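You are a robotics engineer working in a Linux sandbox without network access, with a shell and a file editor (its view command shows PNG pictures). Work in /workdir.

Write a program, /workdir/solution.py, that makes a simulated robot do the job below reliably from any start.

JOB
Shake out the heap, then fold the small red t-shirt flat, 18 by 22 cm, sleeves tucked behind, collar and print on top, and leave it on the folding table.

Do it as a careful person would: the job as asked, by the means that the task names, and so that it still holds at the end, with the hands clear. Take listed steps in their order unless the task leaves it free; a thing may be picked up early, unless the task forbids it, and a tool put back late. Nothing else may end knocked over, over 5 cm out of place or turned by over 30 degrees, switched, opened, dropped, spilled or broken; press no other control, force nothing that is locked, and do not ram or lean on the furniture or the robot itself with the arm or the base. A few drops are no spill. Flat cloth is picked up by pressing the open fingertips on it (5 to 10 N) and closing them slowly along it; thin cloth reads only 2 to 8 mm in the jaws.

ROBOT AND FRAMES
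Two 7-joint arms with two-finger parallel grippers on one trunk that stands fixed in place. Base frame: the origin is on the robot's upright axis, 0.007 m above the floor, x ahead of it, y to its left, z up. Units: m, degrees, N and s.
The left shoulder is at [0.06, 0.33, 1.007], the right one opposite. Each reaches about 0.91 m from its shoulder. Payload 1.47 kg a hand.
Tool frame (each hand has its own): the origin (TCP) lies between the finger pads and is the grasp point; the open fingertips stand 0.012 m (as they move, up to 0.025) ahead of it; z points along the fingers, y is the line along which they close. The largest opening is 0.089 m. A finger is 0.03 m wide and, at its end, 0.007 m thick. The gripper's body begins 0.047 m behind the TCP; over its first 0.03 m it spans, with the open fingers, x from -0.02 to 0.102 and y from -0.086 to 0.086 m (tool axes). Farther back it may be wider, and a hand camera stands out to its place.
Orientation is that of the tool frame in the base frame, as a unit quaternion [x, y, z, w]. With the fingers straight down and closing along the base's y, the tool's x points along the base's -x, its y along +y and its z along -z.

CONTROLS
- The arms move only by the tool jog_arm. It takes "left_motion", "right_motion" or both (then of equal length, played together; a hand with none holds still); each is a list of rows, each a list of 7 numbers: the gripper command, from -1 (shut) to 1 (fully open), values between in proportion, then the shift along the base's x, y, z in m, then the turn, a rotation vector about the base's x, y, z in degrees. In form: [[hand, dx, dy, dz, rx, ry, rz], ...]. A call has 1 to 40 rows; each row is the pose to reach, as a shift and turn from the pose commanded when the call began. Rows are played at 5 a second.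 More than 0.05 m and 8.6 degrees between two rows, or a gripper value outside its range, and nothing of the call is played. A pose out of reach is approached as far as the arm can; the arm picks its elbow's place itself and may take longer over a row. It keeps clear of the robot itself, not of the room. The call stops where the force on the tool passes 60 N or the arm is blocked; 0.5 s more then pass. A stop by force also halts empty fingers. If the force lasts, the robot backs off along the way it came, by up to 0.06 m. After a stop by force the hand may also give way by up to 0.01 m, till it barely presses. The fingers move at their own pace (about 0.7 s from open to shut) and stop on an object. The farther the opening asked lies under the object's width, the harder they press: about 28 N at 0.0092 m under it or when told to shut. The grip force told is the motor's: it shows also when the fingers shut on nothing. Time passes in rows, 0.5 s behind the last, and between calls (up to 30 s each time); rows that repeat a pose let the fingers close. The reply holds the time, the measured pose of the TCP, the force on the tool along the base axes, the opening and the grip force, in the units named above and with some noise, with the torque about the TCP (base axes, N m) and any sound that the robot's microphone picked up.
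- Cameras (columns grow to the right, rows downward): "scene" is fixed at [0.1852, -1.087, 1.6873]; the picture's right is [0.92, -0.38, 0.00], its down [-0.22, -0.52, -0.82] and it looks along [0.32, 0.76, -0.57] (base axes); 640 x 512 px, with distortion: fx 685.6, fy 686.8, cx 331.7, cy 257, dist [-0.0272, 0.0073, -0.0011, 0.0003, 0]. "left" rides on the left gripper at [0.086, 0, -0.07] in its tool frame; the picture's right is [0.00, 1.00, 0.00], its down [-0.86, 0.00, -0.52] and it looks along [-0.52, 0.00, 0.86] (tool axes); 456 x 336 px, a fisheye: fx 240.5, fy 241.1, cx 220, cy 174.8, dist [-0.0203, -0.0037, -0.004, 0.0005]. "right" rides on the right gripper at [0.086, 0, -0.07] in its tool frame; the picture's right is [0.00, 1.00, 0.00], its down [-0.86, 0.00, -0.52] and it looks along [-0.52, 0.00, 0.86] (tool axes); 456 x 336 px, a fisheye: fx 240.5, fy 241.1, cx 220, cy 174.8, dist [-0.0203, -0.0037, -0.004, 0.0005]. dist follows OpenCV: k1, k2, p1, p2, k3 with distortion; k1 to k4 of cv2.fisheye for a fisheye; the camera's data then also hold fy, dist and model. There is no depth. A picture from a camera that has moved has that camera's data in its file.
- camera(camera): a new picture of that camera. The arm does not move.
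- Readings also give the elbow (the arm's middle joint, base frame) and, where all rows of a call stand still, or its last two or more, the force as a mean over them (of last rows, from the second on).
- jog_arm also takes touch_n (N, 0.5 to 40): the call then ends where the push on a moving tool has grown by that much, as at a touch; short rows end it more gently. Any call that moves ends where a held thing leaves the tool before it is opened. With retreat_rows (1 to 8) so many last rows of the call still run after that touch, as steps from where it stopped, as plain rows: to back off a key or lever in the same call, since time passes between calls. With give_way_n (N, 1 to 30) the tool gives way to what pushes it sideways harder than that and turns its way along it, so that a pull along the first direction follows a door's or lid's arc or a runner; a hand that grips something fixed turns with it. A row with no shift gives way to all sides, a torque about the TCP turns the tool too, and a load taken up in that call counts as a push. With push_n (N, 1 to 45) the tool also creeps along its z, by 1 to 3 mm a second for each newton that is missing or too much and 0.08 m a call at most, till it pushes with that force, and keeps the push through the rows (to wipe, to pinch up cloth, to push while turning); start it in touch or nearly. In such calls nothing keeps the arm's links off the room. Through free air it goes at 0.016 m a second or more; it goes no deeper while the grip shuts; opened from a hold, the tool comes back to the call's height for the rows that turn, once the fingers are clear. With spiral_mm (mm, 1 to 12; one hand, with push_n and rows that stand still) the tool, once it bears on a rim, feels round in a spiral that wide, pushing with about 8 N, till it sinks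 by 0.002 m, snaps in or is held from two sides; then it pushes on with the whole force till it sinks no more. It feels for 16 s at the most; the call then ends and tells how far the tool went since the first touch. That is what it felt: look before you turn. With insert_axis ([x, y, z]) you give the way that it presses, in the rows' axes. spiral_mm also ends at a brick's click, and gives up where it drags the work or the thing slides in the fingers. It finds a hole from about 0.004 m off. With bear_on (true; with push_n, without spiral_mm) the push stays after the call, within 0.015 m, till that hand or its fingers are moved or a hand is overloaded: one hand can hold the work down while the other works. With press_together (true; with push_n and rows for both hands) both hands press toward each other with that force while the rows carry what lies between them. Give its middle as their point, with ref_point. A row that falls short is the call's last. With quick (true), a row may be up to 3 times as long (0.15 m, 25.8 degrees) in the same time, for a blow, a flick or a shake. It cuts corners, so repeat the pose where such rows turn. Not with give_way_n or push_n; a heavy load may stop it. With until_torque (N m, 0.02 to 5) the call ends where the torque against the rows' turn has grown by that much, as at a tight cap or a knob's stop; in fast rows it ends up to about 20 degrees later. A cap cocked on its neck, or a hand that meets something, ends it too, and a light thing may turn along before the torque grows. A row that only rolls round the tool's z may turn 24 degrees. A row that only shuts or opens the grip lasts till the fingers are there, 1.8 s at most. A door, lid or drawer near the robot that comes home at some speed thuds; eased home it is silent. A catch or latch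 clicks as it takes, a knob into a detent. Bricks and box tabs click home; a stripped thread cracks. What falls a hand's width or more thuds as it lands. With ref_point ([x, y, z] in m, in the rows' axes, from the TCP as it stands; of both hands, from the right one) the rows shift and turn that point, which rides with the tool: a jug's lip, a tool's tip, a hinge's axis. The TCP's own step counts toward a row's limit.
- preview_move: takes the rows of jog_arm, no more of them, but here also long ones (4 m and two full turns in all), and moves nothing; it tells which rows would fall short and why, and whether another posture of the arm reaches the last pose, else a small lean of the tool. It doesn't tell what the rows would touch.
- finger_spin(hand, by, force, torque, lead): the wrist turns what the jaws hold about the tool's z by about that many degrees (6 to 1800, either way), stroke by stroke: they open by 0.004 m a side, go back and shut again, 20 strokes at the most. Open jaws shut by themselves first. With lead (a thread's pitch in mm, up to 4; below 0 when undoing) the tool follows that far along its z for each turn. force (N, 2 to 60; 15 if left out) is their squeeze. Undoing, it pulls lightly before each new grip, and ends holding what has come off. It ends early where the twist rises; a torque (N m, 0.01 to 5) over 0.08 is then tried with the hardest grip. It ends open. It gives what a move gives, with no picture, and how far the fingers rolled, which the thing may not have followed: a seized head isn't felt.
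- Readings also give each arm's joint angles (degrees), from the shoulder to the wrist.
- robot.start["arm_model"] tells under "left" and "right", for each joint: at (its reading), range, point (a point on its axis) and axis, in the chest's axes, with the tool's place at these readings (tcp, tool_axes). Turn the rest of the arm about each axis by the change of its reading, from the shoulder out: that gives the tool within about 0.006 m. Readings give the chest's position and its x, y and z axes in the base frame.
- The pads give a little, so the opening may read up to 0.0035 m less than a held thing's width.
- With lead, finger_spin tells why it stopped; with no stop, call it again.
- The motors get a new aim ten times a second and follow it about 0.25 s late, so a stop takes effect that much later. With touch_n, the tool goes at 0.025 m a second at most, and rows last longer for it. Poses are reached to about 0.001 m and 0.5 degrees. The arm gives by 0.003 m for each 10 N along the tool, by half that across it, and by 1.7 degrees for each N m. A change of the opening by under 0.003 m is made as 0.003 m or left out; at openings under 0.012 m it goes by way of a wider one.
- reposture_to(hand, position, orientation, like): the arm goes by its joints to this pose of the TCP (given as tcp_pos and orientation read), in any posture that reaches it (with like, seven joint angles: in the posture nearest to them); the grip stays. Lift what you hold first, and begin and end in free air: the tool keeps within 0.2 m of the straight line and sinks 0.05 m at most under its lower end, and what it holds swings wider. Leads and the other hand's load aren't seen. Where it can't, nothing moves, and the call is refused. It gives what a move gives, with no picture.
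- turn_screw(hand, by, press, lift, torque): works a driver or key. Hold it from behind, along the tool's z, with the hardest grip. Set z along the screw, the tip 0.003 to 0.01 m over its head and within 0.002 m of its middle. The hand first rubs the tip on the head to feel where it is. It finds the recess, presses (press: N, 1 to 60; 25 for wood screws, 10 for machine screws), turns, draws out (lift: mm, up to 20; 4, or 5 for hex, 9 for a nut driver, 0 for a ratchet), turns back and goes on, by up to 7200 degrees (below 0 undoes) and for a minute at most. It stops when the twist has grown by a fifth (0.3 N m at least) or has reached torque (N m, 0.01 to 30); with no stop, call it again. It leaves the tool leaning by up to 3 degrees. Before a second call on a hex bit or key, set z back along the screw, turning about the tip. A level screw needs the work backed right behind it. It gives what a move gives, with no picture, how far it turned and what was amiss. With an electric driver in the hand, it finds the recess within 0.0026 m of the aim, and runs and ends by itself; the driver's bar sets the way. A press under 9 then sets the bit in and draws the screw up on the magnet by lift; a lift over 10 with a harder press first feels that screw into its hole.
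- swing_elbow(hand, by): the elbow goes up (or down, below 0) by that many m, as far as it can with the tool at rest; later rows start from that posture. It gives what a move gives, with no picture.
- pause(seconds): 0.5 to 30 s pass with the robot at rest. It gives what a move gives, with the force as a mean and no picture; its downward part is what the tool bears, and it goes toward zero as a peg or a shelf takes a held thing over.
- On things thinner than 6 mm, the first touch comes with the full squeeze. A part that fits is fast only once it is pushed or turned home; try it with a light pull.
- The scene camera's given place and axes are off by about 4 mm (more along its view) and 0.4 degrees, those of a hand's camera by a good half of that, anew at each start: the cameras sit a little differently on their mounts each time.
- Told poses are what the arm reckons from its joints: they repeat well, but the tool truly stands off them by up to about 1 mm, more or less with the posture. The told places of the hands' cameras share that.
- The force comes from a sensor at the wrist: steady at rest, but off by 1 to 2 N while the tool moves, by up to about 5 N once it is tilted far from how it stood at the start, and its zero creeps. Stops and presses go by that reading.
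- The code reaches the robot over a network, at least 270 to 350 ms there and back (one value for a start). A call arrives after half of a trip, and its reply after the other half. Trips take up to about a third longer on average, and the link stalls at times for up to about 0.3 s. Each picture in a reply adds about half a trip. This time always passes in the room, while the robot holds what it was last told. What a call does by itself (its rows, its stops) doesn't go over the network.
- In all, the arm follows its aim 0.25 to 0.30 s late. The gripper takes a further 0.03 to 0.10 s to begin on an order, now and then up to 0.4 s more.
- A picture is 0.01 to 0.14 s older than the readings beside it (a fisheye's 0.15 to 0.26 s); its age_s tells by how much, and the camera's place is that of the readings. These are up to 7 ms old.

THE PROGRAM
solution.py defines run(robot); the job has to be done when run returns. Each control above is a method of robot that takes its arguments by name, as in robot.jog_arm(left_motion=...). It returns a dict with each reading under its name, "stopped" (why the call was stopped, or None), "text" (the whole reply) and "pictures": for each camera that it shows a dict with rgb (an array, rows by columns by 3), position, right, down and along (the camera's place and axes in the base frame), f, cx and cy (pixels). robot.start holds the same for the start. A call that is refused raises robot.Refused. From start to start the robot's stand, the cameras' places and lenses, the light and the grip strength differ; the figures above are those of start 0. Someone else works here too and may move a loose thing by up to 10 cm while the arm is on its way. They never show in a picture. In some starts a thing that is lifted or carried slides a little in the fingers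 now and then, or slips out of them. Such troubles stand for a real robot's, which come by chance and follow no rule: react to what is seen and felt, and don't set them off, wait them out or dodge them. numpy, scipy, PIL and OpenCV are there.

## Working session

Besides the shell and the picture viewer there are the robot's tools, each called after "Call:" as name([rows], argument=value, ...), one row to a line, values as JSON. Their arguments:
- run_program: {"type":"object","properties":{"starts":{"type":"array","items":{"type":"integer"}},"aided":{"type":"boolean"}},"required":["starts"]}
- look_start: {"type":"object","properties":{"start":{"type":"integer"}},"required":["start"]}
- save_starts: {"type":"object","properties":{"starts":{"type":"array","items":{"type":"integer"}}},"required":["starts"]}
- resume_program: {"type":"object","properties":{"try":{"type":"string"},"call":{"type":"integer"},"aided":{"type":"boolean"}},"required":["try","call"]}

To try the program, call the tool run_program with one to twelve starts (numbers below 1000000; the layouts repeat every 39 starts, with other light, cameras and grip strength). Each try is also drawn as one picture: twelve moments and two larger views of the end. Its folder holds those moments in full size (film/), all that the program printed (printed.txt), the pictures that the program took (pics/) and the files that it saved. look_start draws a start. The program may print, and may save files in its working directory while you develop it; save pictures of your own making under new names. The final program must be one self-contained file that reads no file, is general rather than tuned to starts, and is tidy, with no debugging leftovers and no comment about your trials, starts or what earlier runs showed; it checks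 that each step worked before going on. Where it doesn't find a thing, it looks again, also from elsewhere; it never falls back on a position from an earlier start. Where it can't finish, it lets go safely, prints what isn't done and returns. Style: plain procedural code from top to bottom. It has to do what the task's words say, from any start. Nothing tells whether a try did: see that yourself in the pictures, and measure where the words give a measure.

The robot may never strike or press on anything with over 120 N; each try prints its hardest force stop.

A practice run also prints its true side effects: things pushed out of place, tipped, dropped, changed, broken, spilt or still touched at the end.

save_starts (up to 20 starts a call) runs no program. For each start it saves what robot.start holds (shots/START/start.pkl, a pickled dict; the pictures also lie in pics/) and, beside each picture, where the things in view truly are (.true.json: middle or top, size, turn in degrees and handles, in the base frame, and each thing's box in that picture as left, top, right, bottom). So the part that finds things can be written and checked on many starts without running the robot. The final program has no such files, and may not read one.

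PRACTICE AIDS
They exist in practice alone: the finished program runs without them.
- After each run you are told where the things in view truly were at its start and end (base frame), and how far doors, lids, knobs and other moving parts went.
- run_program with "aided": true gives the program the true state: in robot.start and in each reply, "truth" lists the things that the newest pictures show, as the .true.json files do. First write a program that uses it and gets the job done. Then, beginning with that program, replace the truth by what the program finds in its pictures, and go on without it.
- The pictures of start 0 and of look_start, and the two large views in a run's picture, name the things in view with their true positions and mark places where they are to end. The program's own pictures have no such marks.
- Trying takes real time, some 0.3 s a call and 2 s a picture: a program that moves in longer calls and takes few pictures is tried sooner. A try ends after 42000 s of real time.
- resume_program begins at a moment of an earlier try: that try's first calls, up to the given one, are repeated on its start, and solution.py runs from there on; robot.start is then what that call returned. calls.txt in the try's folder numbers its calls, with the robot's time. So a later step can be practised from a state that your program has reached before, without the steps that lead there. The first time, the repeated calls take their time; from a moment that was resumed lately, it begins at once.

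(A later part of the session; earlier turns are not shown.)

```bash
cd /workdir/dev && cat parts/22_table* parts/25_shirt* parts/30_handling*
```

```text
# ---------------------------------------------------------------- finding the table

def level_view(picture, middle, half, z):
    """A square of the base frame's level plane at height z: its points, their tones, and which are in view."""
    steps = np.arange(-half, half, 2 * CELL)
    points = np.stack(np.meshgrid(middle[0] + steps, middle[1] + steps, indexing="ij"), -1)
    rgb, seen = sample(picture, np.dstack([points, np.full(points.shape[:2], z)]))
    return points, np.log(cv2.GaussianBlur(rgb.astype(np.float32), (0, 0), 0.8) + 6), seen


def heap_place(pictures, z):
    """Where the cameras agree on red cloth, in the base frame; None if they see none."""
    votes = 0
    for picture in pictures:
        points, tone, seen = level_view(picture, (0.6, 0.0), 0.5, z)
        tone -= np.median(tone[seen], axis=0) if seen.any() else 0
        red, yellow = tone[..., 0] - tone[..., 1], tone[..., 1] - tone[..., 2]
        votes = votes + cv2.GaussianBlur((seen & (red > 0.5) & (red > yellow + 0.3)).astype(np.float32), (0, 0), 15)
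    return points.reshape(-1, 2)[votes.argmax()] if votes.max() > 0.4 else None


def top_rim(picture, heap, z):
    """The rim of the plain surface round the heap: rays to it per metre of drop, and its outward normals."""
    points, tone, seen = level_view(picture, heap, 0.6, z)
    slope = np.sqrt(np.mean(np.square(np.gradient(tone, axis=(0, 1))).sum(0), axis=-1))
    plain = morph(seen & (slope < 0.02), cv2.MORPH_OPEN, 0.006)
    close = plain & (np.linalg.norm(points - heap, axis=-1) < 0.3)
    if close.sum() < 300:
        return np.empty((0, 2)), np.empty((0, 2))
    labels = ndimage.label(plain)[0]
    light = close & (tone[..., 1] > np.percentile(tone[close][:, 1], 80) - 0.3)
    off = tone - np.median(tone[light], axis=0)
    alike = close & (np.abs(off[..., 1]) < 0.15) & (np.ptp(off, axis=-1) < 0.06)
    top = np.isin(labels, np.flatnonzero(np.bincount(labels[alike]) > 150))
    uphill = np.stack(np.gradient(cv2.GaussianBlur(top.astype(np.float32), (0, 0), 3)), -1)
    rim = top & ~ndimage.binary_erosion(top) & morph(seen, cv2.MORPH_ERODE, 0.01)
    rim[[0, -1]] = rim[:, [0, -1]] = False
    normals, steps = -unit(uphill[rim]), np.arange(0, 4.1, 0.25)
    probes = np.argwhere(rim)[:, None] + steps[:, None] * normals[:, None]
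    weights = ndimage.map_coordinates(slope, probes.T, order=1).T ** 4 + 1e-12
    edge = points[rim] + 2 * CELL * normals * (weights @ steps / weights.sum(1))[:, None]
    return (edge - picture["position"][:2]) / (picture["position"][2] - z), normals


def edge_votes(pictures, rims, heap, way, heights, span):
    """For each height: the support for a straight edge that faces `way`, and its distance from the heap."""
    bins, votes = np.arange(*span, 0.004), 0
    for picture, (rays, normals) in zip(pictures, rims):
        eye, slants = picture["position"], rays[normals @ way > 0.97] @ way
        counts = [np.histogram((eye[:2] - heap) @ way + slants * (eye[2] - z), bins)[0] for z in heights]
        votes = votes + np.sqrt(ndimage.gaussian_filter1d(np.square(counts, dtype=float), 2.0, axis=1)) ** 0.7
    return votes.max(1), bins[votes.argmax(1)] + 0.002


def locate_table(pictures, heights):
    """The table's turn and origin from its front and right edges, as several cameras see them; None if unclear."""
    heap = heap_place(pictures, heights.mean() + 0.03)
    if heap is None:
        return None
    rims, guesses = [top_rim(picture, heap, heights.mean()) for picture in pictures], []
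    for yaw in range(-80, 81):
        front, right = [edge_votes(pictures, rims, heap, heading(yaw + angle), heights, span)
                        for angle, span in ((180, (-0.03, 0.35)), (-90, (0.08, 0.65)))]
        guesses += [(votes, yaw, *rest) for votes, *rest in zip(front[0] * right[0], front[1], right[1], heights)]
    guess = np.array(max(guesses)[1:])
    for slack in (0.015, 0.008, 0.005, 0.005):
        slopes, misses, weights = [], [], []
        for (picture, (rays, normals)), edge in itertools.product(zip(pictures, rims), (0, 1)):
            way, eye = heading(guess[0] + 180 + 90 * edge), picture["position"]
            rays = rays[normals @ way > 0.95]
            points = eye[:2] + rays * (eye[2] - guess[3]) - heap
            miss, coarse = points @ way - guess[1 + edge], 1 if picture.get("model") == "fisheye" else 2.5
            weight = np.exp(-(miss / slack / coarse) ** 2 / 2)
            slopes += [np.column_stack([-np.radians(points @ across(way)), np.tile(np.eye(2)[edge], (len(rays), 1)),
                                        rays @ way * (len(heights) > 1)])]
            misses, weights = misses + [miss], weights + [weight / (weight.sum() + 30) / coarse ** 2]
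        support = min(sum(map(np.sum, weights[edge::2])) for edge in (0, 1))
        slopes = np.vstack(slopes)
        weighted = slopes.T * np.concatenate(weights)
        guess += np.linalg.solve(weighted @ slopes + 1e-9 * np.eye(4), weighted @ np.concatenate(misses))
    yaw, front, right, z = guess
    return (yaw, at(heap - spun([front + FRONT, right + RIGHT], yaw), z)) if support > 0.1 else None


# ---------------------------------------------------------------- recognising the shirt

# The shirt's cut as it lies face down: x from the hem to the collar, y to the wearer's left.
LENGTH = 0.42
WIDTH, HEIGHT = 0.18, 0.22
HALF_CUT = {"hem": (0.0, 0.155), "armpit": (0.247, 0.152), "cuff": (0.233, 0.196), "sleeve": (0.315, 0.246),
            "shoulder": (0.378, 0.15), "collar": (LENGTH, 0.048), "neck": (0.404, 0.026)}
CUT = np.vstack([np.array(list(HALF_CUT.values())) * [1, -1], list(HALF_CUT.values())[::-1]])
STRIP = np.array([(0, -1), (0.4, -1), (LENGTH, -0.53), (LENGTH, 0.53), (0.4, 1), (0, 1)]) * [1, WIDTH / 2]
PRINT_MIDDLE, PRINT_SIZE = np.array([0.287, 0.0]), np.array([0.115, 0.135])


def normals_of(rim):
    return -across(unit(np.roll(rim, -2, 0) - np.roll(rim, 2, 0)).T).T


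def pattern_of(*polygons):
    rims = [evenly(polygon, 0.004) for polygon in polygons]
    return cKDTree(np.vstack(rims)), np.vstack([normals_of(rim) for rim in rims])


SPREAD, PARTLY_FOLDED = pattern_of(CUT), pattern_of(CUT, STRIP)


def spun(points, degrees):
    return np.asarray(points) @ np.array([heading(degrees), heading(degrees + 90)])


def placed(lie, points):
    """Where points of the cut are on the table when the shirt lies so."""
    return lie["hem"] + lie["size"] * spun(points, lie["angle"])


def on_cut(lie, points):
    return spun(points - lie["hem"], -lie["angle"]) / lie["size"]


def cells_within(polygon):
    corners = np.round((polygon - MAP[0, 0]) / CELL).astype(np.int32)[:, ::-1]
    return cv2.fillPoly(np.zeros(MAP.shape[:2], np.uint8), [corners], 1) > 0


def print_cells(view):
    """Cells of the shirt that show the white lettering or the yellow car."""
    green, inner = view["tone"][..., 1], morph(view["shirt"], cv2.MORPH_ERODE, 0.006) & view["seen"]
    return inner & (green > 0.45 * np.median(green[view["shirt"]]))


def likely_lies(rim, weight, pattern, angles):
    """Placements of the cut that many stretches of a rim vote for."""
    normals, lies = normals_of(rim), []
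    for angle in angles:
        mine, its = np.nonzero(normals @ spun(pattern[1], angle).T > 0.95)
        cells = np.round((rim[mine] - spun(pattern[0].data[its] - [0.24, 0], angle)) / 0.005).astype(int)
        low = cells.min(0)
        votes = np.zeros(cells.max(0) - low + 1, np.float32)
        np.add.at(votes, tuple((cells - low).T), weight[mine])
        votes = cv2.GaussianBlur(votes, (0, 0), 1.3)
        middle = (np.unravel_index(votes.argmax(), votes.shape) + low) * 0.005
        lies.append((votes.max(), {"hem": middle - 0.24 * heading(angle), "angle": angle, "size": 1.0}))
    return [lie for _, lie in sorted(lies, key=lambda option: -option[0])[:36]]


def agreement(lie, rim, pattern, slack):
    """For each rim point: how well it lies on the cut's rim, how far outside that it is, and the normal there."""
    points = on_cut(lie, rim)
    nearest = pattern[0].query(points)[1]
    offset, normals = points - pattern[0].data[nearest], pattern[1][nearest]
    aligned = np.clip(((normals_of(points) * normals).sum(1) - 0.75) / 0.2, 0, 1)
    return aligned * np.exp(-(offset ** 2).sum(1) / (2 * slack ** 2)), (offset * normals).sum(1), normals


def refined(lie, rim, weight, pattern):
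    """The lie shifted, turned and sized to fit the rim closely."""
    for slack in (0.012, 0.01, 0.008, 0.006, 0.006):
        match, outside, normals = agreement(lie, rim, pattern, slack)
        points = on_cut(lie, rim)
        slopes = np.column_stack([normals, (across(points.T).T * normals).sum(1), (points * normals).sum(1)])
        weighted = slopes.T * match * weight
        step = np.linalg.solve(weighted @ slopes + np.diag([0.3, 0.3, 0.02, 0.6]),
                               weighted @ outside + [0, 0, 0, 0.6 * (1 - lie["size"])])
        lie = {"hem": placed(lie, step[:2]), "angle": lie["angle"] + np.degrees(step[2]),
               "size": float(np.clip(lie["size"] + step[3], 0.93, 1.07))}
    return lie


def recognise(view):
    """How the shirt's flat part lies: place, turn and size, which face is up, and how sure that is."""
    rim = outline(view["shirt"])
    weight = np.interp(rim[:, 0], [FRONT + 0.03, FRONT + 0.07], [0.25, 1.0])
    printed, best = print_cells(view), None
    for lie in likely_lies(rim, weight, SPREAD, range(0, 360, 5)):
        lie = refined(lie, rim, weight, SPREAD)
        match = agreement(lie, rim, SPREAD, 0.007)[0]
        run = ndimage.uniform_filter1d(match, 25, mode="wrap")
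        stray = view["shirt"] & ~morph(cells_within(placed(lie, CUT)), cv2.MORPH_DILATE, 0.012)
        zone = cells_within(placed(lie, PRINT_MIDDLE + 0.58 * PRINT_SIZE * [(1, 1), (-1, 1), (-1, -1), (1, -1)]))
        shown, astray = (printed & zone).sum() * CELL ** 2, (printed & ~zone).sum() * CELL ** 2
        score = 0.004 * (match * run) @ weight - 12 * stray.sum() * CELL ** 2 + 40 * shown - 20 * astray
        if best is None or score > best["score"]:
            best = {**lie, "score": score, "face_up": shown > 0.0002, "rim": rim, "match": match}
    return {**best, "sure": bool(best["score"] > 0.33 and area_of(view["shirt"]) > 0.062)}


def tracked(view, earlier):
    """How the partly folded shirt lies, given roughly how it should; None if it has lost its shape."""
    rim = outline(view["shirt"])
    weight = np.ones(len(rim))
    guesses = [earlier] + likely_lies(rim, weight, PARTLY_FOLDED, earlier["angle"] + np.arange(-30, 31, 5))
    lies = [refined(lie, rim, weight, PARTLY_FOLDED) for lie in guesses]
    scores = [agreement(lie, rim, PARTLY_FOLDED, 0.014)[0].mean()
              - min(np.linalg.norm(lie["hem"] - earlier["hem"]), 0.06) for lie in lies]
    log("tracked", max(scores), lies[np.argmax(scores)])
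    return lies[np.argmax(scores)] if max(scores) > 0.35 else None


# ---------------------------------------------------------------- looking and pinching

SAFELY_ON = np.array([FRONT, RIGHT]) + 0.016


class Hindered(Exception):
    """A step could not be carried out; the shirt has to be looked at again."""


class Spoilt(Hindered):
    """The fold came out wrong; the shirt has to be shaken out again."""


def perform(rows, what, **options):
    if not rows:
        raise Hindered("found no safe way to " + what)
    if play(rows, **options)["stopped"] and "touch_n" not in options:
        raise Hindered("was stopped trying to " + what)


def parking_poses(hand):
    toward = outward(hand, np.array([0.0, -0.1]))
    for aside, radius in itertools.product((30, 15, 0, -15), (0.32, 0.4)):
        point = at(shoulder(hand)[:2] + radius * heading(toward + SIDE[hand] * aside), 0.24)
        yield point, fingers_down(outward(hand, point)), WIDE


def lookout_poses(hand, nearest, y):
    """Poses from which the hand's camera sees the table from x = `nearest` on, past its own fingers."""
    for x, z in itertools.product(np.arange(0.0, -0.3, -0.04), (0.66, 0.62, 0.56)):
        tool = fingers_down(0, 39 - np.degrees(np.arctan2(x - nearest, z)))
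        point = np.array([x, y, z]) - tool @ HAND_CAMERA
        if wrist_span(hand, point, tool) < WRIST_REACH - 0.005:
            yield point, tool, WIDE


def picture_by(camera):
    return rig["robot"].camera(camera=camera)["pictures"][camera]


def photograph(camera):
    return top_view(camera, picture_by(camera))


def view_from(nearest, y):
    """Park the far arm, raise the near one over the table and take its picture."""
    poses = {rig["far"]: list(parking_poses(rig["far"])), rig["near"]: list(lookout_poses(rig["near"], nearest, y))}
    rows = first(route(dict(zip(poses, pair))) for pair in itertools.product(*[some[:6] for some in poses.values()]))
    if rows:
        perform(rows + rows[-1:], "look at the table", quick=True)
    for hand, options in poses.items():
        if rows and abs(rig["now"][hand + "_joint angles"][2]) < (12 if rig["setbacks"] or hand == rig["far"] else 20):
            continue
        single = None if rows else first(route({hand: pose}, detours=10) for pose in options)
        if single:
            perform(single + single[-1:], "look at the table", quick=True)
        elif not any(unwind(hand, point, tool) for point, tool, _ in options) and not rows and hand == rig["near"]:
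            raise Hindered("found no safe way to look at the table")
    return photograph(rig["near"])


def look(y):
    """The table from above with the shirt marked; a second picture fills in what the first one misses."""
    view = view_from(FRONT - 0.03, np.clip(y + (0, 0, 0.15, -0.1)[rig["setbacks"] % 4], -0.17, 0.1))
    shirt = shirt_cells(view)
    cut = morph(shirt, cv2.MORPH_DILATE, 0.004) & ~view["seen"] & ~UNDER_WARMER
    if cut.sum() > 30:
        x, y = MAP[cut].mean(0)
        other = view_from(FRONT + (0.1 if x > 0.1 else -0.1), np.clip(y, -0.15, 0.12))
        view["tone"] = np.where(view["seen"][..., None], view["tone"], other["tone"])
        view["seen"] |= other["seen"]
        shirt = shirt_cells(view)
    if area_of(shirt) < 0.008:
        raise Hindered("could not find the shirt on the table")
    return {**view, "shirt": shirt}


def turn_camera_out(hand):
    """Roll the wrist to the middle of its range, which brings the camera to the far side of the hand."""
    joints = posture()[hand]["joints"]
    halfway = turn(-0.45 * np.radians(joints[6]) * arm_pose(hand, joints)[3][6]) @ tool_of(hand)
    ways = ([((point + tcp_of(hand)) / 2 + 0.04 * UP, halfway, None), (point + 0.08 * UP, tool, None)]
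            for point, tool, _ in parking_poses(hand))
    perform(first(plan({hand: way}, margin=0.03, **BRISK) for way in ways), "turn the hand", quick=True)


def feel_table(pictures):
    """Touch a bare place of the table with the near hand; gives the top's height in the base frame."""
    hand, cloth = rig["near"], np.any([cloth_cells(top_view(*picture)) for picture in pictures.items()], axis=0)
    places = sorted(itertools.product((0.0, 0.1), (-0.26, -0.15, 0.0)),
                    key=lambda place: (np.linalg.norm(MAP[cloth] - place, axis=1) < 0.15).sum())
    rows = first(route({hand: (at(place, 0.06), fingers_down(outward(hand, np.array(place))), grip_for(0.03))})
                 for place in places)
    perform(rows, "reach the table", quick=True)
    rows = plan({hand: [(at(tcp_of(hand), -0.005), None, None)]}, step=0.004, margin=-1)
    if not rows or not play(rows, touch_n=4)["stopped"]:
        raise Hindered("did not feel the table where it was seen")
    height = rig["origin"][2] + tcp_of(hand)[2] - pinch_height(tool_of(hand)) + 0.0003 * force_of(hand)[2]
    log("felt", height - ORG[2], force_of(hand))
    let_go([hand])
    return height


def find_table():
    """Fix the table's frame: roughly from the first pictures, then its height by touch and its edges from above."""
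    robot, pictures = rig["robot"], rig["start"]["pictures"]
    for _ in range(3):
        found = locate_table(list(pictures.values()), np.arange(0.76, 0.95, 0.01))
        if found:
            break
        back_and_up = [[WIDE, -0.02, 0, 0.04, 0, 0, 0]] * 2
        note(robot.jog_arm(left_motion=back_and_up, right_motion=back_and_up))
        pictures = {camera: picture_by(camera) for camera in pictures}
    else:
        raise Hindered("could not find the shirt and the table")
    set_frame(*found)
    rig["near"], rig["far"] = sorted(HANDS, key=lambda hand: np.linalg.norm(shoulder(hand)[:2] - [0, -0.05]))
    for hand in (rig["far"], rig["near"]):
        turn_camera_out(hand)
    height = feel_table(pictures)
    set_frame(rig["yaw"], at(rig["origin"], height))
    above = view_from(FRONT - 0.06, -0.07)["picture"]
    found = locate_table([above], np.array([height]))
    if found and np.linalg.norm(found[1] - rig["origin"]) < 0.04:
        set_frame(*found)


def pinch_height(tool):
    """Height of the TCP at which the shut fingertips touch the table."""
    return -0.0245 * tool[2, 2] + 0.015 * abs(tool[2, 0])


def pinch_tools(hand, spot):
    """(cost, tool axes) of the ways to set both fingertips on the table at a spot, best first."""
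    options, point = [], at(spot["point"], 0.04)
    for aside, tilt in itertools.product(range(0, 360, 15), (0, 15, 30, 42, 52, 60, -20, -35)):
        yaw, askew = spot["closing"] + 90 + aside, abs(wrap(2 * aside)) / 2
        twist = abs(wrap(yaw - outward(hand, spot["point"])))
        tool = fingers_down(yaw, tilt)
        if askew > spot["leeway"] or twist > 130 or not 0.17 < wrist_span(hand, point, tool) < WRIST_REACH - 0.01:
            continue
        balls = gripper_balls(point, tool)
        forearm = balls[0] + np.outer([0.08, 0.16], [*-heading(outward(hand, balls[0])), 0.3, 0.1])
        if room_gap(np.vstack([balls, forearm])) > 0.02:
            options.append((20 * askew / spot["leeway"] + 0.7 * abs(tilt) + 0.003 * twist ** 2, tool))
    return sorted(options, key=lambda option: option[0])


def descent(spots, tools, begin, margin):
    return plan({hand: [(at(spot["point"], 0.085), tools[hand], grip_for(spot["opening"]), 2),
                        (at(spot["point"], pinch_height(tools[hand]) + 0.016), tools[hand], None, 2)]
                 for hand, spot in spots.items()}, begin, margin=margin, **BRISK)


def pinch_postures(hand, spot):
    """(cost, the arm's state, its spheres) of the ways in which an arm can stand at a spot."""
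    options, point = [], at(spot["point"], 0.035)
    for cost, tool in pinch_tools(hand, spot):
        joints = plain_posture(hand, point, tool)
        if joints is not None and room_gap(arm_balls(hand, joints)) > 0.01:
            options.append((cost, {"point": point, "tool": tool, "joints": joints, "grip": SHUT},
                            arm_balls(hand, joints)))
    return options


def approach(spots, goes_on, begin=None, tries=25):
    """Rows that bring each hand's camera over its spot, and the tool axes to pinch with.

    `goes_on` plans, from the arms' state at the pinch, what is to follow; that has to be possible too."""
    begin, failed = {**(begin or posture()), "spare": 1}, np.empty((0, len(spots), 3, 3))
    choices = itertools.product(*[pinch_postures(hand, spot) for hand, spot in spots.items()])
    for choice in sorted(choices, key=lambda choice: sum(option[0] for option in choice)):
        _, arms, balls = zip(*choice)
        tools = {hand: arm["tool"] for hand, arm in zip(spots, arms)}
        much_the_same = np.any(np.linalg.norm(failed - list(tools.values()), axis=(2, 3)).max(1) < 0.6)
        if much_the_same or len(balls) == 2 and arms_gap(*balls) < 0.018:
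            continue
        rows = goes_on({**begin, **dict(zip(spots, arms))}) and first(
            route({hand: (at(spots[hand]["point"] - share * (tool @ HAND_CAMERA)[:2], 0.125), tool, WIDE)
                   for hand, tool in tools.items()}, begin, detours) for share, detours in ((0.8, 0), (0.0, 2)))
        down = rows and descent(spots, tools, rows[-1], 0.012)
        if down and goes_on(down[-1]):
            return rows, tools
        failed = np.append(failed, [list(tools.values())], axis=0)
        if len(failed) >= tries:
            break
    return None


def holds(hand):
    return rig["grip"][hand] == SHUT and rig["now"][hand + "_gripper_width"] > 0.0008


def check_hold(hands):
    if not all(holds(hand) for hand in hands):
        raise Hindered("lost hold of the cloth")


def come_down(view, spots, way):
    """Check the spots from close above and lower the fingertips to them."""
    if not way:
        raise Hindered("found no safe way to reach the shirt")
    rows, tools = way
    perform(rows + 2 * rows[-1:], "reach the shirt", quick=True)
    tolerance = (0.3 if area_of(view["shirt"]) < 0.06 or holds(rig["near"]) else 0.15) + 0.08 * rig["setbacks"]
    for hand, spot in spots.items():
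        shift, wrong = local_shift(view, photograph(hand), spot["point"])
        if wrong > tolerance:
            raise Hindered("found the shirt moved")
        log("shift", shift, wrong)
        spot["point"] = np.maximum(spot["point"] + shift, SAFELY_ON)
    perform(descent(spots, tools, posture(), 0.002), "come down on the shirt", quick=True)


def pinch(view, spots, way):
    """Press the open fingertips on the spots and close them slowly along the cloth."""
    come_down(view, spots, way)
    closing = {hand: [(None, None, None, 5), (tcp_of(hand) + 0.001 * UP, None, SHUT, 5), (None, None, SHUT)]
               for hand in spots}
    perform(plan(closing, margin=-1), "pinch the cloth", push_n=8, insert_axis=[0, 0, -1])
    check_hold(spots)


def let_go(hands, away=(0.0, 0.0)):
    """Open the fingers a little and draw them up off the cloth."""
    def leaving(shift, homeward, rise):
        ways = {}
        for hand in hands:
            point, back = tcp_of(hand), -homeward * heading(outward(hand, tcp_of(hand)))
            ways[hand] = [(point + 0.001 * UP, None, max(rig["grip"][hand], grip_for(0.028)), 2),
                          (point + at(shift + 0.3 * back, 0.25 * rise), None, None),
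                          (point + at(shift + back, rise), None, None)]
        return plan(ways, margin=0.0)
    options = [(away, 0, 0.12)] + [((0, 0), homeward, rise) for rise in (0.12, 0.05) for homeward in (0, 0.06, -0.05)]
    rows = first(leaving(*option) for option in options)
    if not rows:
        state = posture()
        rows = [{"moving": hands, **{hand: {**state[hand], "point": tcp_of(hand) + rise * UP, "grip": grip_for(0.03)}
                                     for hand in hands}} for rise in (0, 0, 0.02, 0.04)]
    perform(rows, "let go")
```

```bash
cd /workdir/dev && cat parts/40_shaking*
```

```text
# ---------------------------------------------------------------- shaking out

HEM_CORNERS = np.multiply(HALF_CUT["hem"], [[1, 1], [1, -1]])


def shake_rows(hands, begin, stroke):
    middle = np.mean([begin[hand]["point"] for hand in hands], axis=0)
    steps = [{hand: (middle + 0.96 * (begin[hand]["point"] - middle) - drop * UP, None, None) for hand in hands}
             for drop in (stroke, 0, stroke, 0, 0)]
    return plan(together(*steps), begin, **FASTEST)


def shake(hands):
    """Jerk the hanging shirt up and down."""
    rows = first(shake_rows(hands, posture(), stroke) for stroke in (0.13, 0.08, 0.04, 0.0))
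    perform(rows, "shake the shirt", quick=True)
    check_hold(hands)


def trail_rows(hand, begin):
    """Rows that hang the shirt from one hand, and rows that then draw it along the table toward the far arm."""
    held, side = begin[hand]["point"], SIDE[rig["far"]]
    lift = at(held[:2] - 0.03 * heading(outward(hand, held)), max(held[2], 0.15))
    for half, z, toward, x in itertools.product((0.23, 0.15), (0.54, 0.45), (side, -side), (-0.07, -0.1)):
        ys = np.array([0.03 - half, 0.11 - half, half]) * toward - 0.05
        poses = [(point, relaxed(hand, point), None) for point in np.column_stack([[x] * 3, ys, [z, z - 0.09, 0.045]])]
        up = plan({hand: [(lift, None, None, 2), poses[0]]}, begin, **BRISK)
        out = up and plan({hand: poses[1:]}, up[-1], **BRISK)
        if out and shake_rows([hand], up[-1], 0.08):
            return up, out
    return None, None


def shake_by_one_hand(hand):
    up, out = trail_rows(hand, posture())
    perform(up, "lift the shirt", quick=True)
    shake([hand])
    perform(out, "draw the shirt out", quick=True)
    rig.update(tried=[], drawn_out=True)
    let_go([hand])


def span_of(state):
    """The line from the right hand to the left: its middle, the way it faces and its length."""
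    left, right = state["left"]["point"][:2], state["right"]["point"][:2]
    return (left + right) / 2, wrap(bearing(left - right) - 90), np.linalg.norm(left - right)


def yaw_of(tool):
    """The side that the camera would be on if the fingers were swung straight down."""
    return np.degrees(np.arctan2(tool[1, 0] + tool[0, 1], tool[0, 0] - tool[1, 1]))


def both_hands(begin, middle, facing, gap, z):
    """Waypoints at the ends of a level line; the hands turn along with it as far as is easy."""
    step = {}
    for hand in HANDS:
        point = at(middle + SIDE[hand] * gap / 2 * heading(facing + 90), z)
        yaw = yaw_of(begin[hand]["tool"]) + facing - span_of(begin)[1]
        yaw = outward(hand, point) + np.clip(wrap(yaw - outward(hand, point)), -75, 75)
        step[hand] = point, relaxed(hand, point, yaw), None
    return step


def stretch_rows(begin, gap):
    middle, facing, _ = span_of(begin)
    return plan(together(both_hands(begin, middle, facing, gap, begin["left"]["point"][2])), begin, step=0.01)


def hoist_rows(begin):
    """Rows that lift two pinches and turn the shirt to hang along the table's front, with room to stretch it."""
    middle, facing, gap = span_of(begin)
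    for lead, goal in itertools.product((0.0, 0.2), ((-0.11, -0.06), (-0.14, -0.02), (-0.13, -0.1), (-0.2, -0.06))):
        steps = [both_hands(begin, middle + max(share, lead) * (goal - middle), (1 - share) * facing, gap,
                            0.13 + 0.3 * share ** 0.6) for share in np.linspace(0, 1, 3 + int(abs(facing) / 25))]
        rows = plan(together(*steps), begin, **BRISK)
        if rows and stretch_rows(rows[-1], 0.52):
            return rows
    return None


def stretch():
    """Draw the hands apart until the cloth between them is just taut."""
    perform(first(stretch_rows(posture(), gap) for gap in (0.52, 0.48, 0.42)), "stretch the shirt", touch_n=3)
    check_hold(HANDS)


def fling_rows(begin, end, travel, depth, backswing):
    """Rows to the start of a swing, and the swing that throws the shirt out and lays it down."""
    gap = span_of(begin)[2] - 0.008
    ahead = np.array([1, 1, 1, 1, 1, 1, 0.95, 0.7, 0.35, 0]) * travel
    ahead[:3] -= backswing * np.array([1, 1, 0.55])
    heights = 0.04 + np.array([0.39, 0.41, 0.38, 0.32, 0.43, 0.36, 0.22, 0.11, 0.06, 0]) * min(1, depth / 0.38)
    steps = [both_hands(begin, end + [x, 0], 0, gap, z) for x, z in zip(ahead, heights)]
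    ready = plan(together(both_hands(begin, end + [travel - 0.4 * backswing, 0], 0, gap, heights[0])), begin, **BRISK)
    swing = ready and plan(together(*steps), ready[-1], **FASTEST)
    return (ready, swing) if swing and len(swing) == len(steps) else None


def awkwardness(places):
    """How far these places lie beyond where the hands can pinch: over the table's end or by the towel warmer."""
    beyond = np.maximum(-0.31 - places[:, 1], places[:, 1] - np.interp(places[:, 0], [-0.1, 0], [0.2, 0.12]))
    return 100 * (beyond.clip(0) ** 2).sum()


def lay_sites(gap, depth, xs, wanted):
    """Where the hands may end a throw and how far they travel back in it, best first.

    The `wanted` points of the hanging shirt should land where they are easy to pinch."""
    half, sites = np.array([0, gap / 2]), []
    for x, y, travel in itertools.product(xs, np.arange(-0.2, 0.08, 0.01), np.arange(0, 0.25, 0.02)):
        end = np.array([x, y])
        if all(np.linalg.norm(at(end + [travel, 0] + SIDE[hand] * half, min(depth + 0.09, 0.47)) - shoulder(hand)) < 0.89
               for hand in HANDS):
            cost = awkwardness(end + np.vstack([wanted, half, -half])) - travel - 0.7 * x - 0.1 * SIDE[rig["far"]] * y
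            sites.append((cost, end, travel))
    return [site[1:] for site in sorted(sites, key=lambda site: site[0])]


def hung(grips, points):
    """Points of the cut when the shirt hangs from two grips: how far below them and to the left of their middle."""
    along = unit(grips[0] - grips[1])
    below = across(along) * np.sign(([0.22, 0.0] - grips[0]) @ across(along) + 1e-9)
    return (points - (grips[0] + grips[1]) / 2) @ np.column_stack([below, along])


def slide_rows(x, y):
    """Rows that shift both hands along the table with the shirt's edge between them."""
    begin = posture()
    middle, facing, gap = span_of(begin)
    steps = [both_hands(begin, middle + shift, facing, gap, 0.042)
             for shift in np.linspace((0, 0), (x, y), 3 + int(abs(y) / 0.04))[1:]]
    return plan(together(*steps), begin, margin=0.004)


def handy_for_far_arm(points):
    """Whether the far hand reaches these points with ease, without passing close by the other shoulder."""
    near, far = shoulder(rig["near"])[:2], shoulder(rig["far"])[:2]
    passing = SIDE[rig["far"]] * unit(points - far) @ across(near - far)
    return (np.linalg.norm(points - far, axis=-1) < 0.78) & (passing > 0.2)


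def slide_within_reach():
    """Draw the laid shirt along the table until the far hand will be able to take what the near one holds."""
    near, far = tcp_of(rig["near"])[:2], tcp_of(rig["far"])[:2]
    shifts = [y for y in SIDE[rig["far"]] * np.arange(0.28, 0.03, -0.02)
              if far[1] + y > RIGHT + 0.03 and not handy_for_far_arm(near + [0, 0.9 * y])]
    rows = first(slide_rows(0, y) for y in shifts)
    log("slide", shifts[:1], rows and rows[-1][rig["near"]]["point"], rig["why"], rows and str(rows[-1][rig["near"]]["joints"].round().astype(int)))
    if rows:
        perform(rows, "draw the shirt along")


def release_safely():
    """Let go of the thrown shirt. If none of it is seen beyond the hands, draw it further on first, lest it slide off."""
    x, landed = span_of(posture())[0][0], np.zeros_like(ON_TABLE)
    for camera in ("scene", *HANDS):
        landed |= shirt_cells(photograph(camera)) & ON_TABLE & (MAP[..., 0] > x + 0.06)
        if area_of(landed) > 0.012:
            return let_go(HANDS, (-0.015, 0.0))
    log("short landing", area_of(landed))
    inward = np.arange(-0.06 - x, 0.02, -0.02)
    if len(inward):
        perform(first(slide_rows(shift, 0) for shift in inward), "get the shirt onto the table")
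    let_go(HANDS)


def shake_by_both_hands(grips):
    """Lift, stretch and shake the pinched shirt and throw it out flat; `grips` are the held points of the cut, if known."""
    perform(hoist_rows(posture()), "lift the shirt", quick=True)
    check_hold(HANDS)
    stretch()
    shake(HANDS)
    stretch()
    gap = span_of(posture())[2]
    known = grips is not None and abs(np.linalg.norm(grips[0] - grips[1]) - gap) < 0.08
    last = known and throws_needed(grips) < 1
    if known:
        below = hung(grips, CUT)[:, 0]
        depth, wanted = max(below.max(), 0.27), hung(grips, CUT if last else HEM_CORNERS)
        xs = (-0.13, -0.15) if last else [np.interp(-below.min(), [0.05, 0.15], [-0.135, -0.115])]
    else:
        depth, wanted, xs = np.interp(gap, [0.36, 0.46], [0.35, 0.29]), [(0.25, 0.2), (0.25, -0.2)], [-0.115]
    sites = lay_sites(gap, depth, xs, wanted)
    throws = (fling_rows(posture(), *site, depth, backswing)
              for some in (sites[:12], sites[12:]) for backswing in (0.22, 0.14, 0.05) for site in some)
    ready, swing = first(throws) or (None, None)
    perform(ready, "carry the shirt", quick=True)
    perform(swing, "lay the shirt out", quick=True)
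    log("laid", gap, known, last, span_of(swing[3])[0] - span_of(swing[-1])[0], span_of(swing[-1])[:2])
    if last and slide_rows(-0.02, 0):
        perform(slide_rows(-0.02, 0), "draw the shirt smooth")
    elif known and grips[HANDS.index(rig["near"]), 0] < 0.1:
        slide_within_reach()
    release_safely()


def put_down(shaking):
    """After a setback: open the hands. A shirt that is being shaken is drawn out along the table first."""
    keeper = first(hand for hand in (rig["near"], rig["far"]) if holds(hand) and shaking)
    others = [hand for hand in HANDS if hand != keeper and rig["grip"][hand] < 0.9]
    if others:
        let_go(others)
    if keeper:
        rows = first(route({OTHER[keeper]: pose}) for pose in parking_poses(OTHER[keeper]))
        if rows:
            play(rows, quick=True)
        up, out = trail_rows(keeper, posture())
        low = at(np.clip(tcp_of(keeper)[:2], (-0.08, -0.2), (0.1, 0.05)), 0.06)
        rows = up + out if up else plan({keeper: [(low, relaxed(keeper, low), None)]}, margin=0.0)
        if rows:
            play(rows, quick=True)
        rig["drawn_out"] = bool(up)
        let_go([keeper])


def crowding(left, right):
    """0 where both hands can pinch at these points with ease, up to 1 where they hardly can, more where not."""
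    shares = np.linspace(0, 1, 12)[:, None]
    arms = [point + shares * (shoulder(hand)[:2] - point) for hand, point in zip(HANDS, (left, right))]
    reach = max(np.linalg.norm(arm[0] - arm[-1]) for arm in arms)
    apart = np.linalg.norm(arms[0][:, None] - arms[1], axis=2)
    passing = min(apart[-1].min(), apart[:, -1].min())
    warmer = np.linalg.norm(np.maximum([0.05, 0.21] - np.vstack(arms), 0), axis=1).min()
    crossed = abs(wrap(bearing(left - right) - 90 + rig["yaw"]))
    return max(0, (reach - 0.82) / 0.05, (0.15 - apart.min()) / 0.16, (0.21 - passing) / 0.09, (0.12 - warmer) / 0.05,
               (crossed - 70) / 50)


def throws_needed(grips):
    """About how many throws have to follow one by these grips, until the shirt lies flat on its face.

    The last throw is by the hem's corners, each in the hand of its own side. A throw by a hem corner and the sleeve
    above it leaves that corner in front, for the far hand to take."""
    at_hem, sides = grips[:, 0] < 0.12, np.sign(grips[:, 1])
    if at_hem.all():
        off = np.linalg.norm(HEM_CORNERS[:, None] - grips, axis=2).min(0).max()
        return min(4 * off, 0.6) + (1.1 if sides[0] < sides[1] else 0)
    if not at_hem.any():
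        return 2.9
    if sides[0] != sides[1]:
        return 3.9
    return (1.5 if sides[0] == SIDE[rig["far"]] else 2.3) - 6 * hung(grips, CUT)[:, 0].min()


def corner_spots(view, lie):
    """Places to pinch at the corners of the lying shirt, with the point of the cut there and a measure of doubt."""
    spots = []
    for corner, inward, bend in corners_of(view["shirt"]):
        grip = on_cut(lie, corner)
        near = np.linalg.norm(lie["rim"] - corner, axis=1) < 0.05
        doubt = 0.4 * (1 - lie["match"][near].mean()) + 4 * min(SPREAD[0].query(grip)[0], 0.1) if lie["sure"] else 0
        depth = np.interp(bend, [45, 65], [0.018, 0.009]) if lie["sure"] else 0.018
        point = np.maximum(corner + depth * inward, SAFELY_ON)
        if view["shirt"][cell_of(point)]:
            spots.append({"point": point, "closing": bearing(inward), "leeway": 90, "opening": 0.04,
                          "grip": on_cut(lie, point) * [1, -1 if lie["face_up"] else 1],
                          "doubt": doubt + max(0, 1 - bend / 70)})
    return spots


def making_way(begin, spot):
    """Rows that carry the near hand's pinch round to where it lets the far hand reach its spot."""
    near, far = rig["near"], rig["far"]
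    held = begin[near]["point"][:2]
    start = bearing(held - spot["point"])
    radius = np.clip(0.85 * np.linalg.norm(held - spot["point"]), 0.22, 0.3)
    for angle in sorted(SIDE[near] * np.array([-20, 10, 40, 70, 95]), key=lambda angle: abs(angle - start)):
        arc = [at(spot["point"] + radius * heading(angle), 0.11) for angle in np.linspace(start, angle, 4)[1:]]
        if arc[-1][1] > RIGHT - 0.08 and crowding(**{near: arc[-1][:2], far: spot["point"]}) < 0.6:
            rows = plan({near: [(at(held - 0.01 * heading(outward(near, held)), 0.07), None, None)]
                         + [(point, relaxed(near, point), None) for point in arc]}, begin, step=0.06, swing=20)
            if rows and approach({far: spot}, hoist_rows, rows[-1], tries=4):
                return rows
    return None


def pinch_pair(view, pair):
    """Pinch two corners, at once or one after the other; False, with nothing moved, if neither can be done."""
    near, far = rig["near"], rig["far"]
    way = crowding(pair["left"]["point"], pair["right"]["point"]) < 1 and approach(pair, hoist_rows)
    if way:
        pinch(view, pair, way)
        return True
    way = approach({near: pair[near]}, lambda state: making_way(state, pair[far]), tries=2)
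    if way:
        pinch(view, {near: pair[near]}, way)
        perform(making_way(posture(), pair[far]), "make way for the other hand", quick=True)
        pinch(view, {far: pair[far]}, approach({far: pair[far]}, hoist_rows))
    return bool(way)


def pair_cost(left, right, sure):
    """The lower, the sooner a throw by these two spots leads to the shirt lying flat."""
    cost = left["doubt"] + right["doubt"] + 0.3 * min(1, crowding(left["point"], right["point"]))
    if not sure:
        return cost - 4 * np.linalg.norm(left["point"] - right["point"])
    grips = np.array([left["grip"], right["grip"]])
    repeats = sum(np.abs(grips - earlier).max() < 0.08 for earlier in rig["tried"][-4:])
    return cost + throws_needed(grips) + 0.3 * repeats ** 2


def shake_out(view, lie):
    """One round of shaking, by the most promising corners that the hands can take.

    A shapeless shirt is hung from one corner and drawn out long; after that it is thrown by its two ends."""
    near, spots = rig["near"], corner_spots(view, lie)
    options = [(5.3 + spot["doubt"] - 3 * spot["point"][0] + 0.3 * rig["luck"].random(), [spot]) for spot in spots]
    if lie["sure"] or rig["drawn_out"]:
        pairs = itertools.product(*[[spot for spot in spots if pinch_tools(hand, spot)] for hand in HANDS])
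        options += [(pair_cost(left, right, lie["sure"]), [left, right]) for left, right in pairs
                    if np.linalg.norm(left["point"] - right["point"]) > (0.17 if lie["sure"] else 0.25)]
    options.sort(key=lambda option: option[0] + rig["luck"].random() * (0.1 + 0.5 * rig["setbacks"]))
    for cost, chosen in options:
        if len(chosen) == 2:
            closing = bearing(chosen[0]["point"] - chosen[1]["point"])
            grips = np.array([spot["grip"] for spot in chosen]) if lie["sure"] else None
            log("pair", cost, chosen[0]["point"], chosen[1]["point"], grips)
            if pinch_pair(view, {hand: {**spot, "closing": closing} for hand, spot in zip(HANDS, chosen)}):
                rig.update(tried=rig["tried"] + [grips] * lie["sure"], drawn_out=False)
                return shake_by_both_hands(grips)
        else:
            way = approach({near: chosen[0]}, lambda state: trail_rows(near, state)[1], tries=4)
            log("single", cost, chosen[0]["point"], bool(way))
            if way:
                pinch(view, {near: chosen[0]}, way)
                return shake_by_one_hand(near)
    raise Hindered("found no corner of the shirt within reach")
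```

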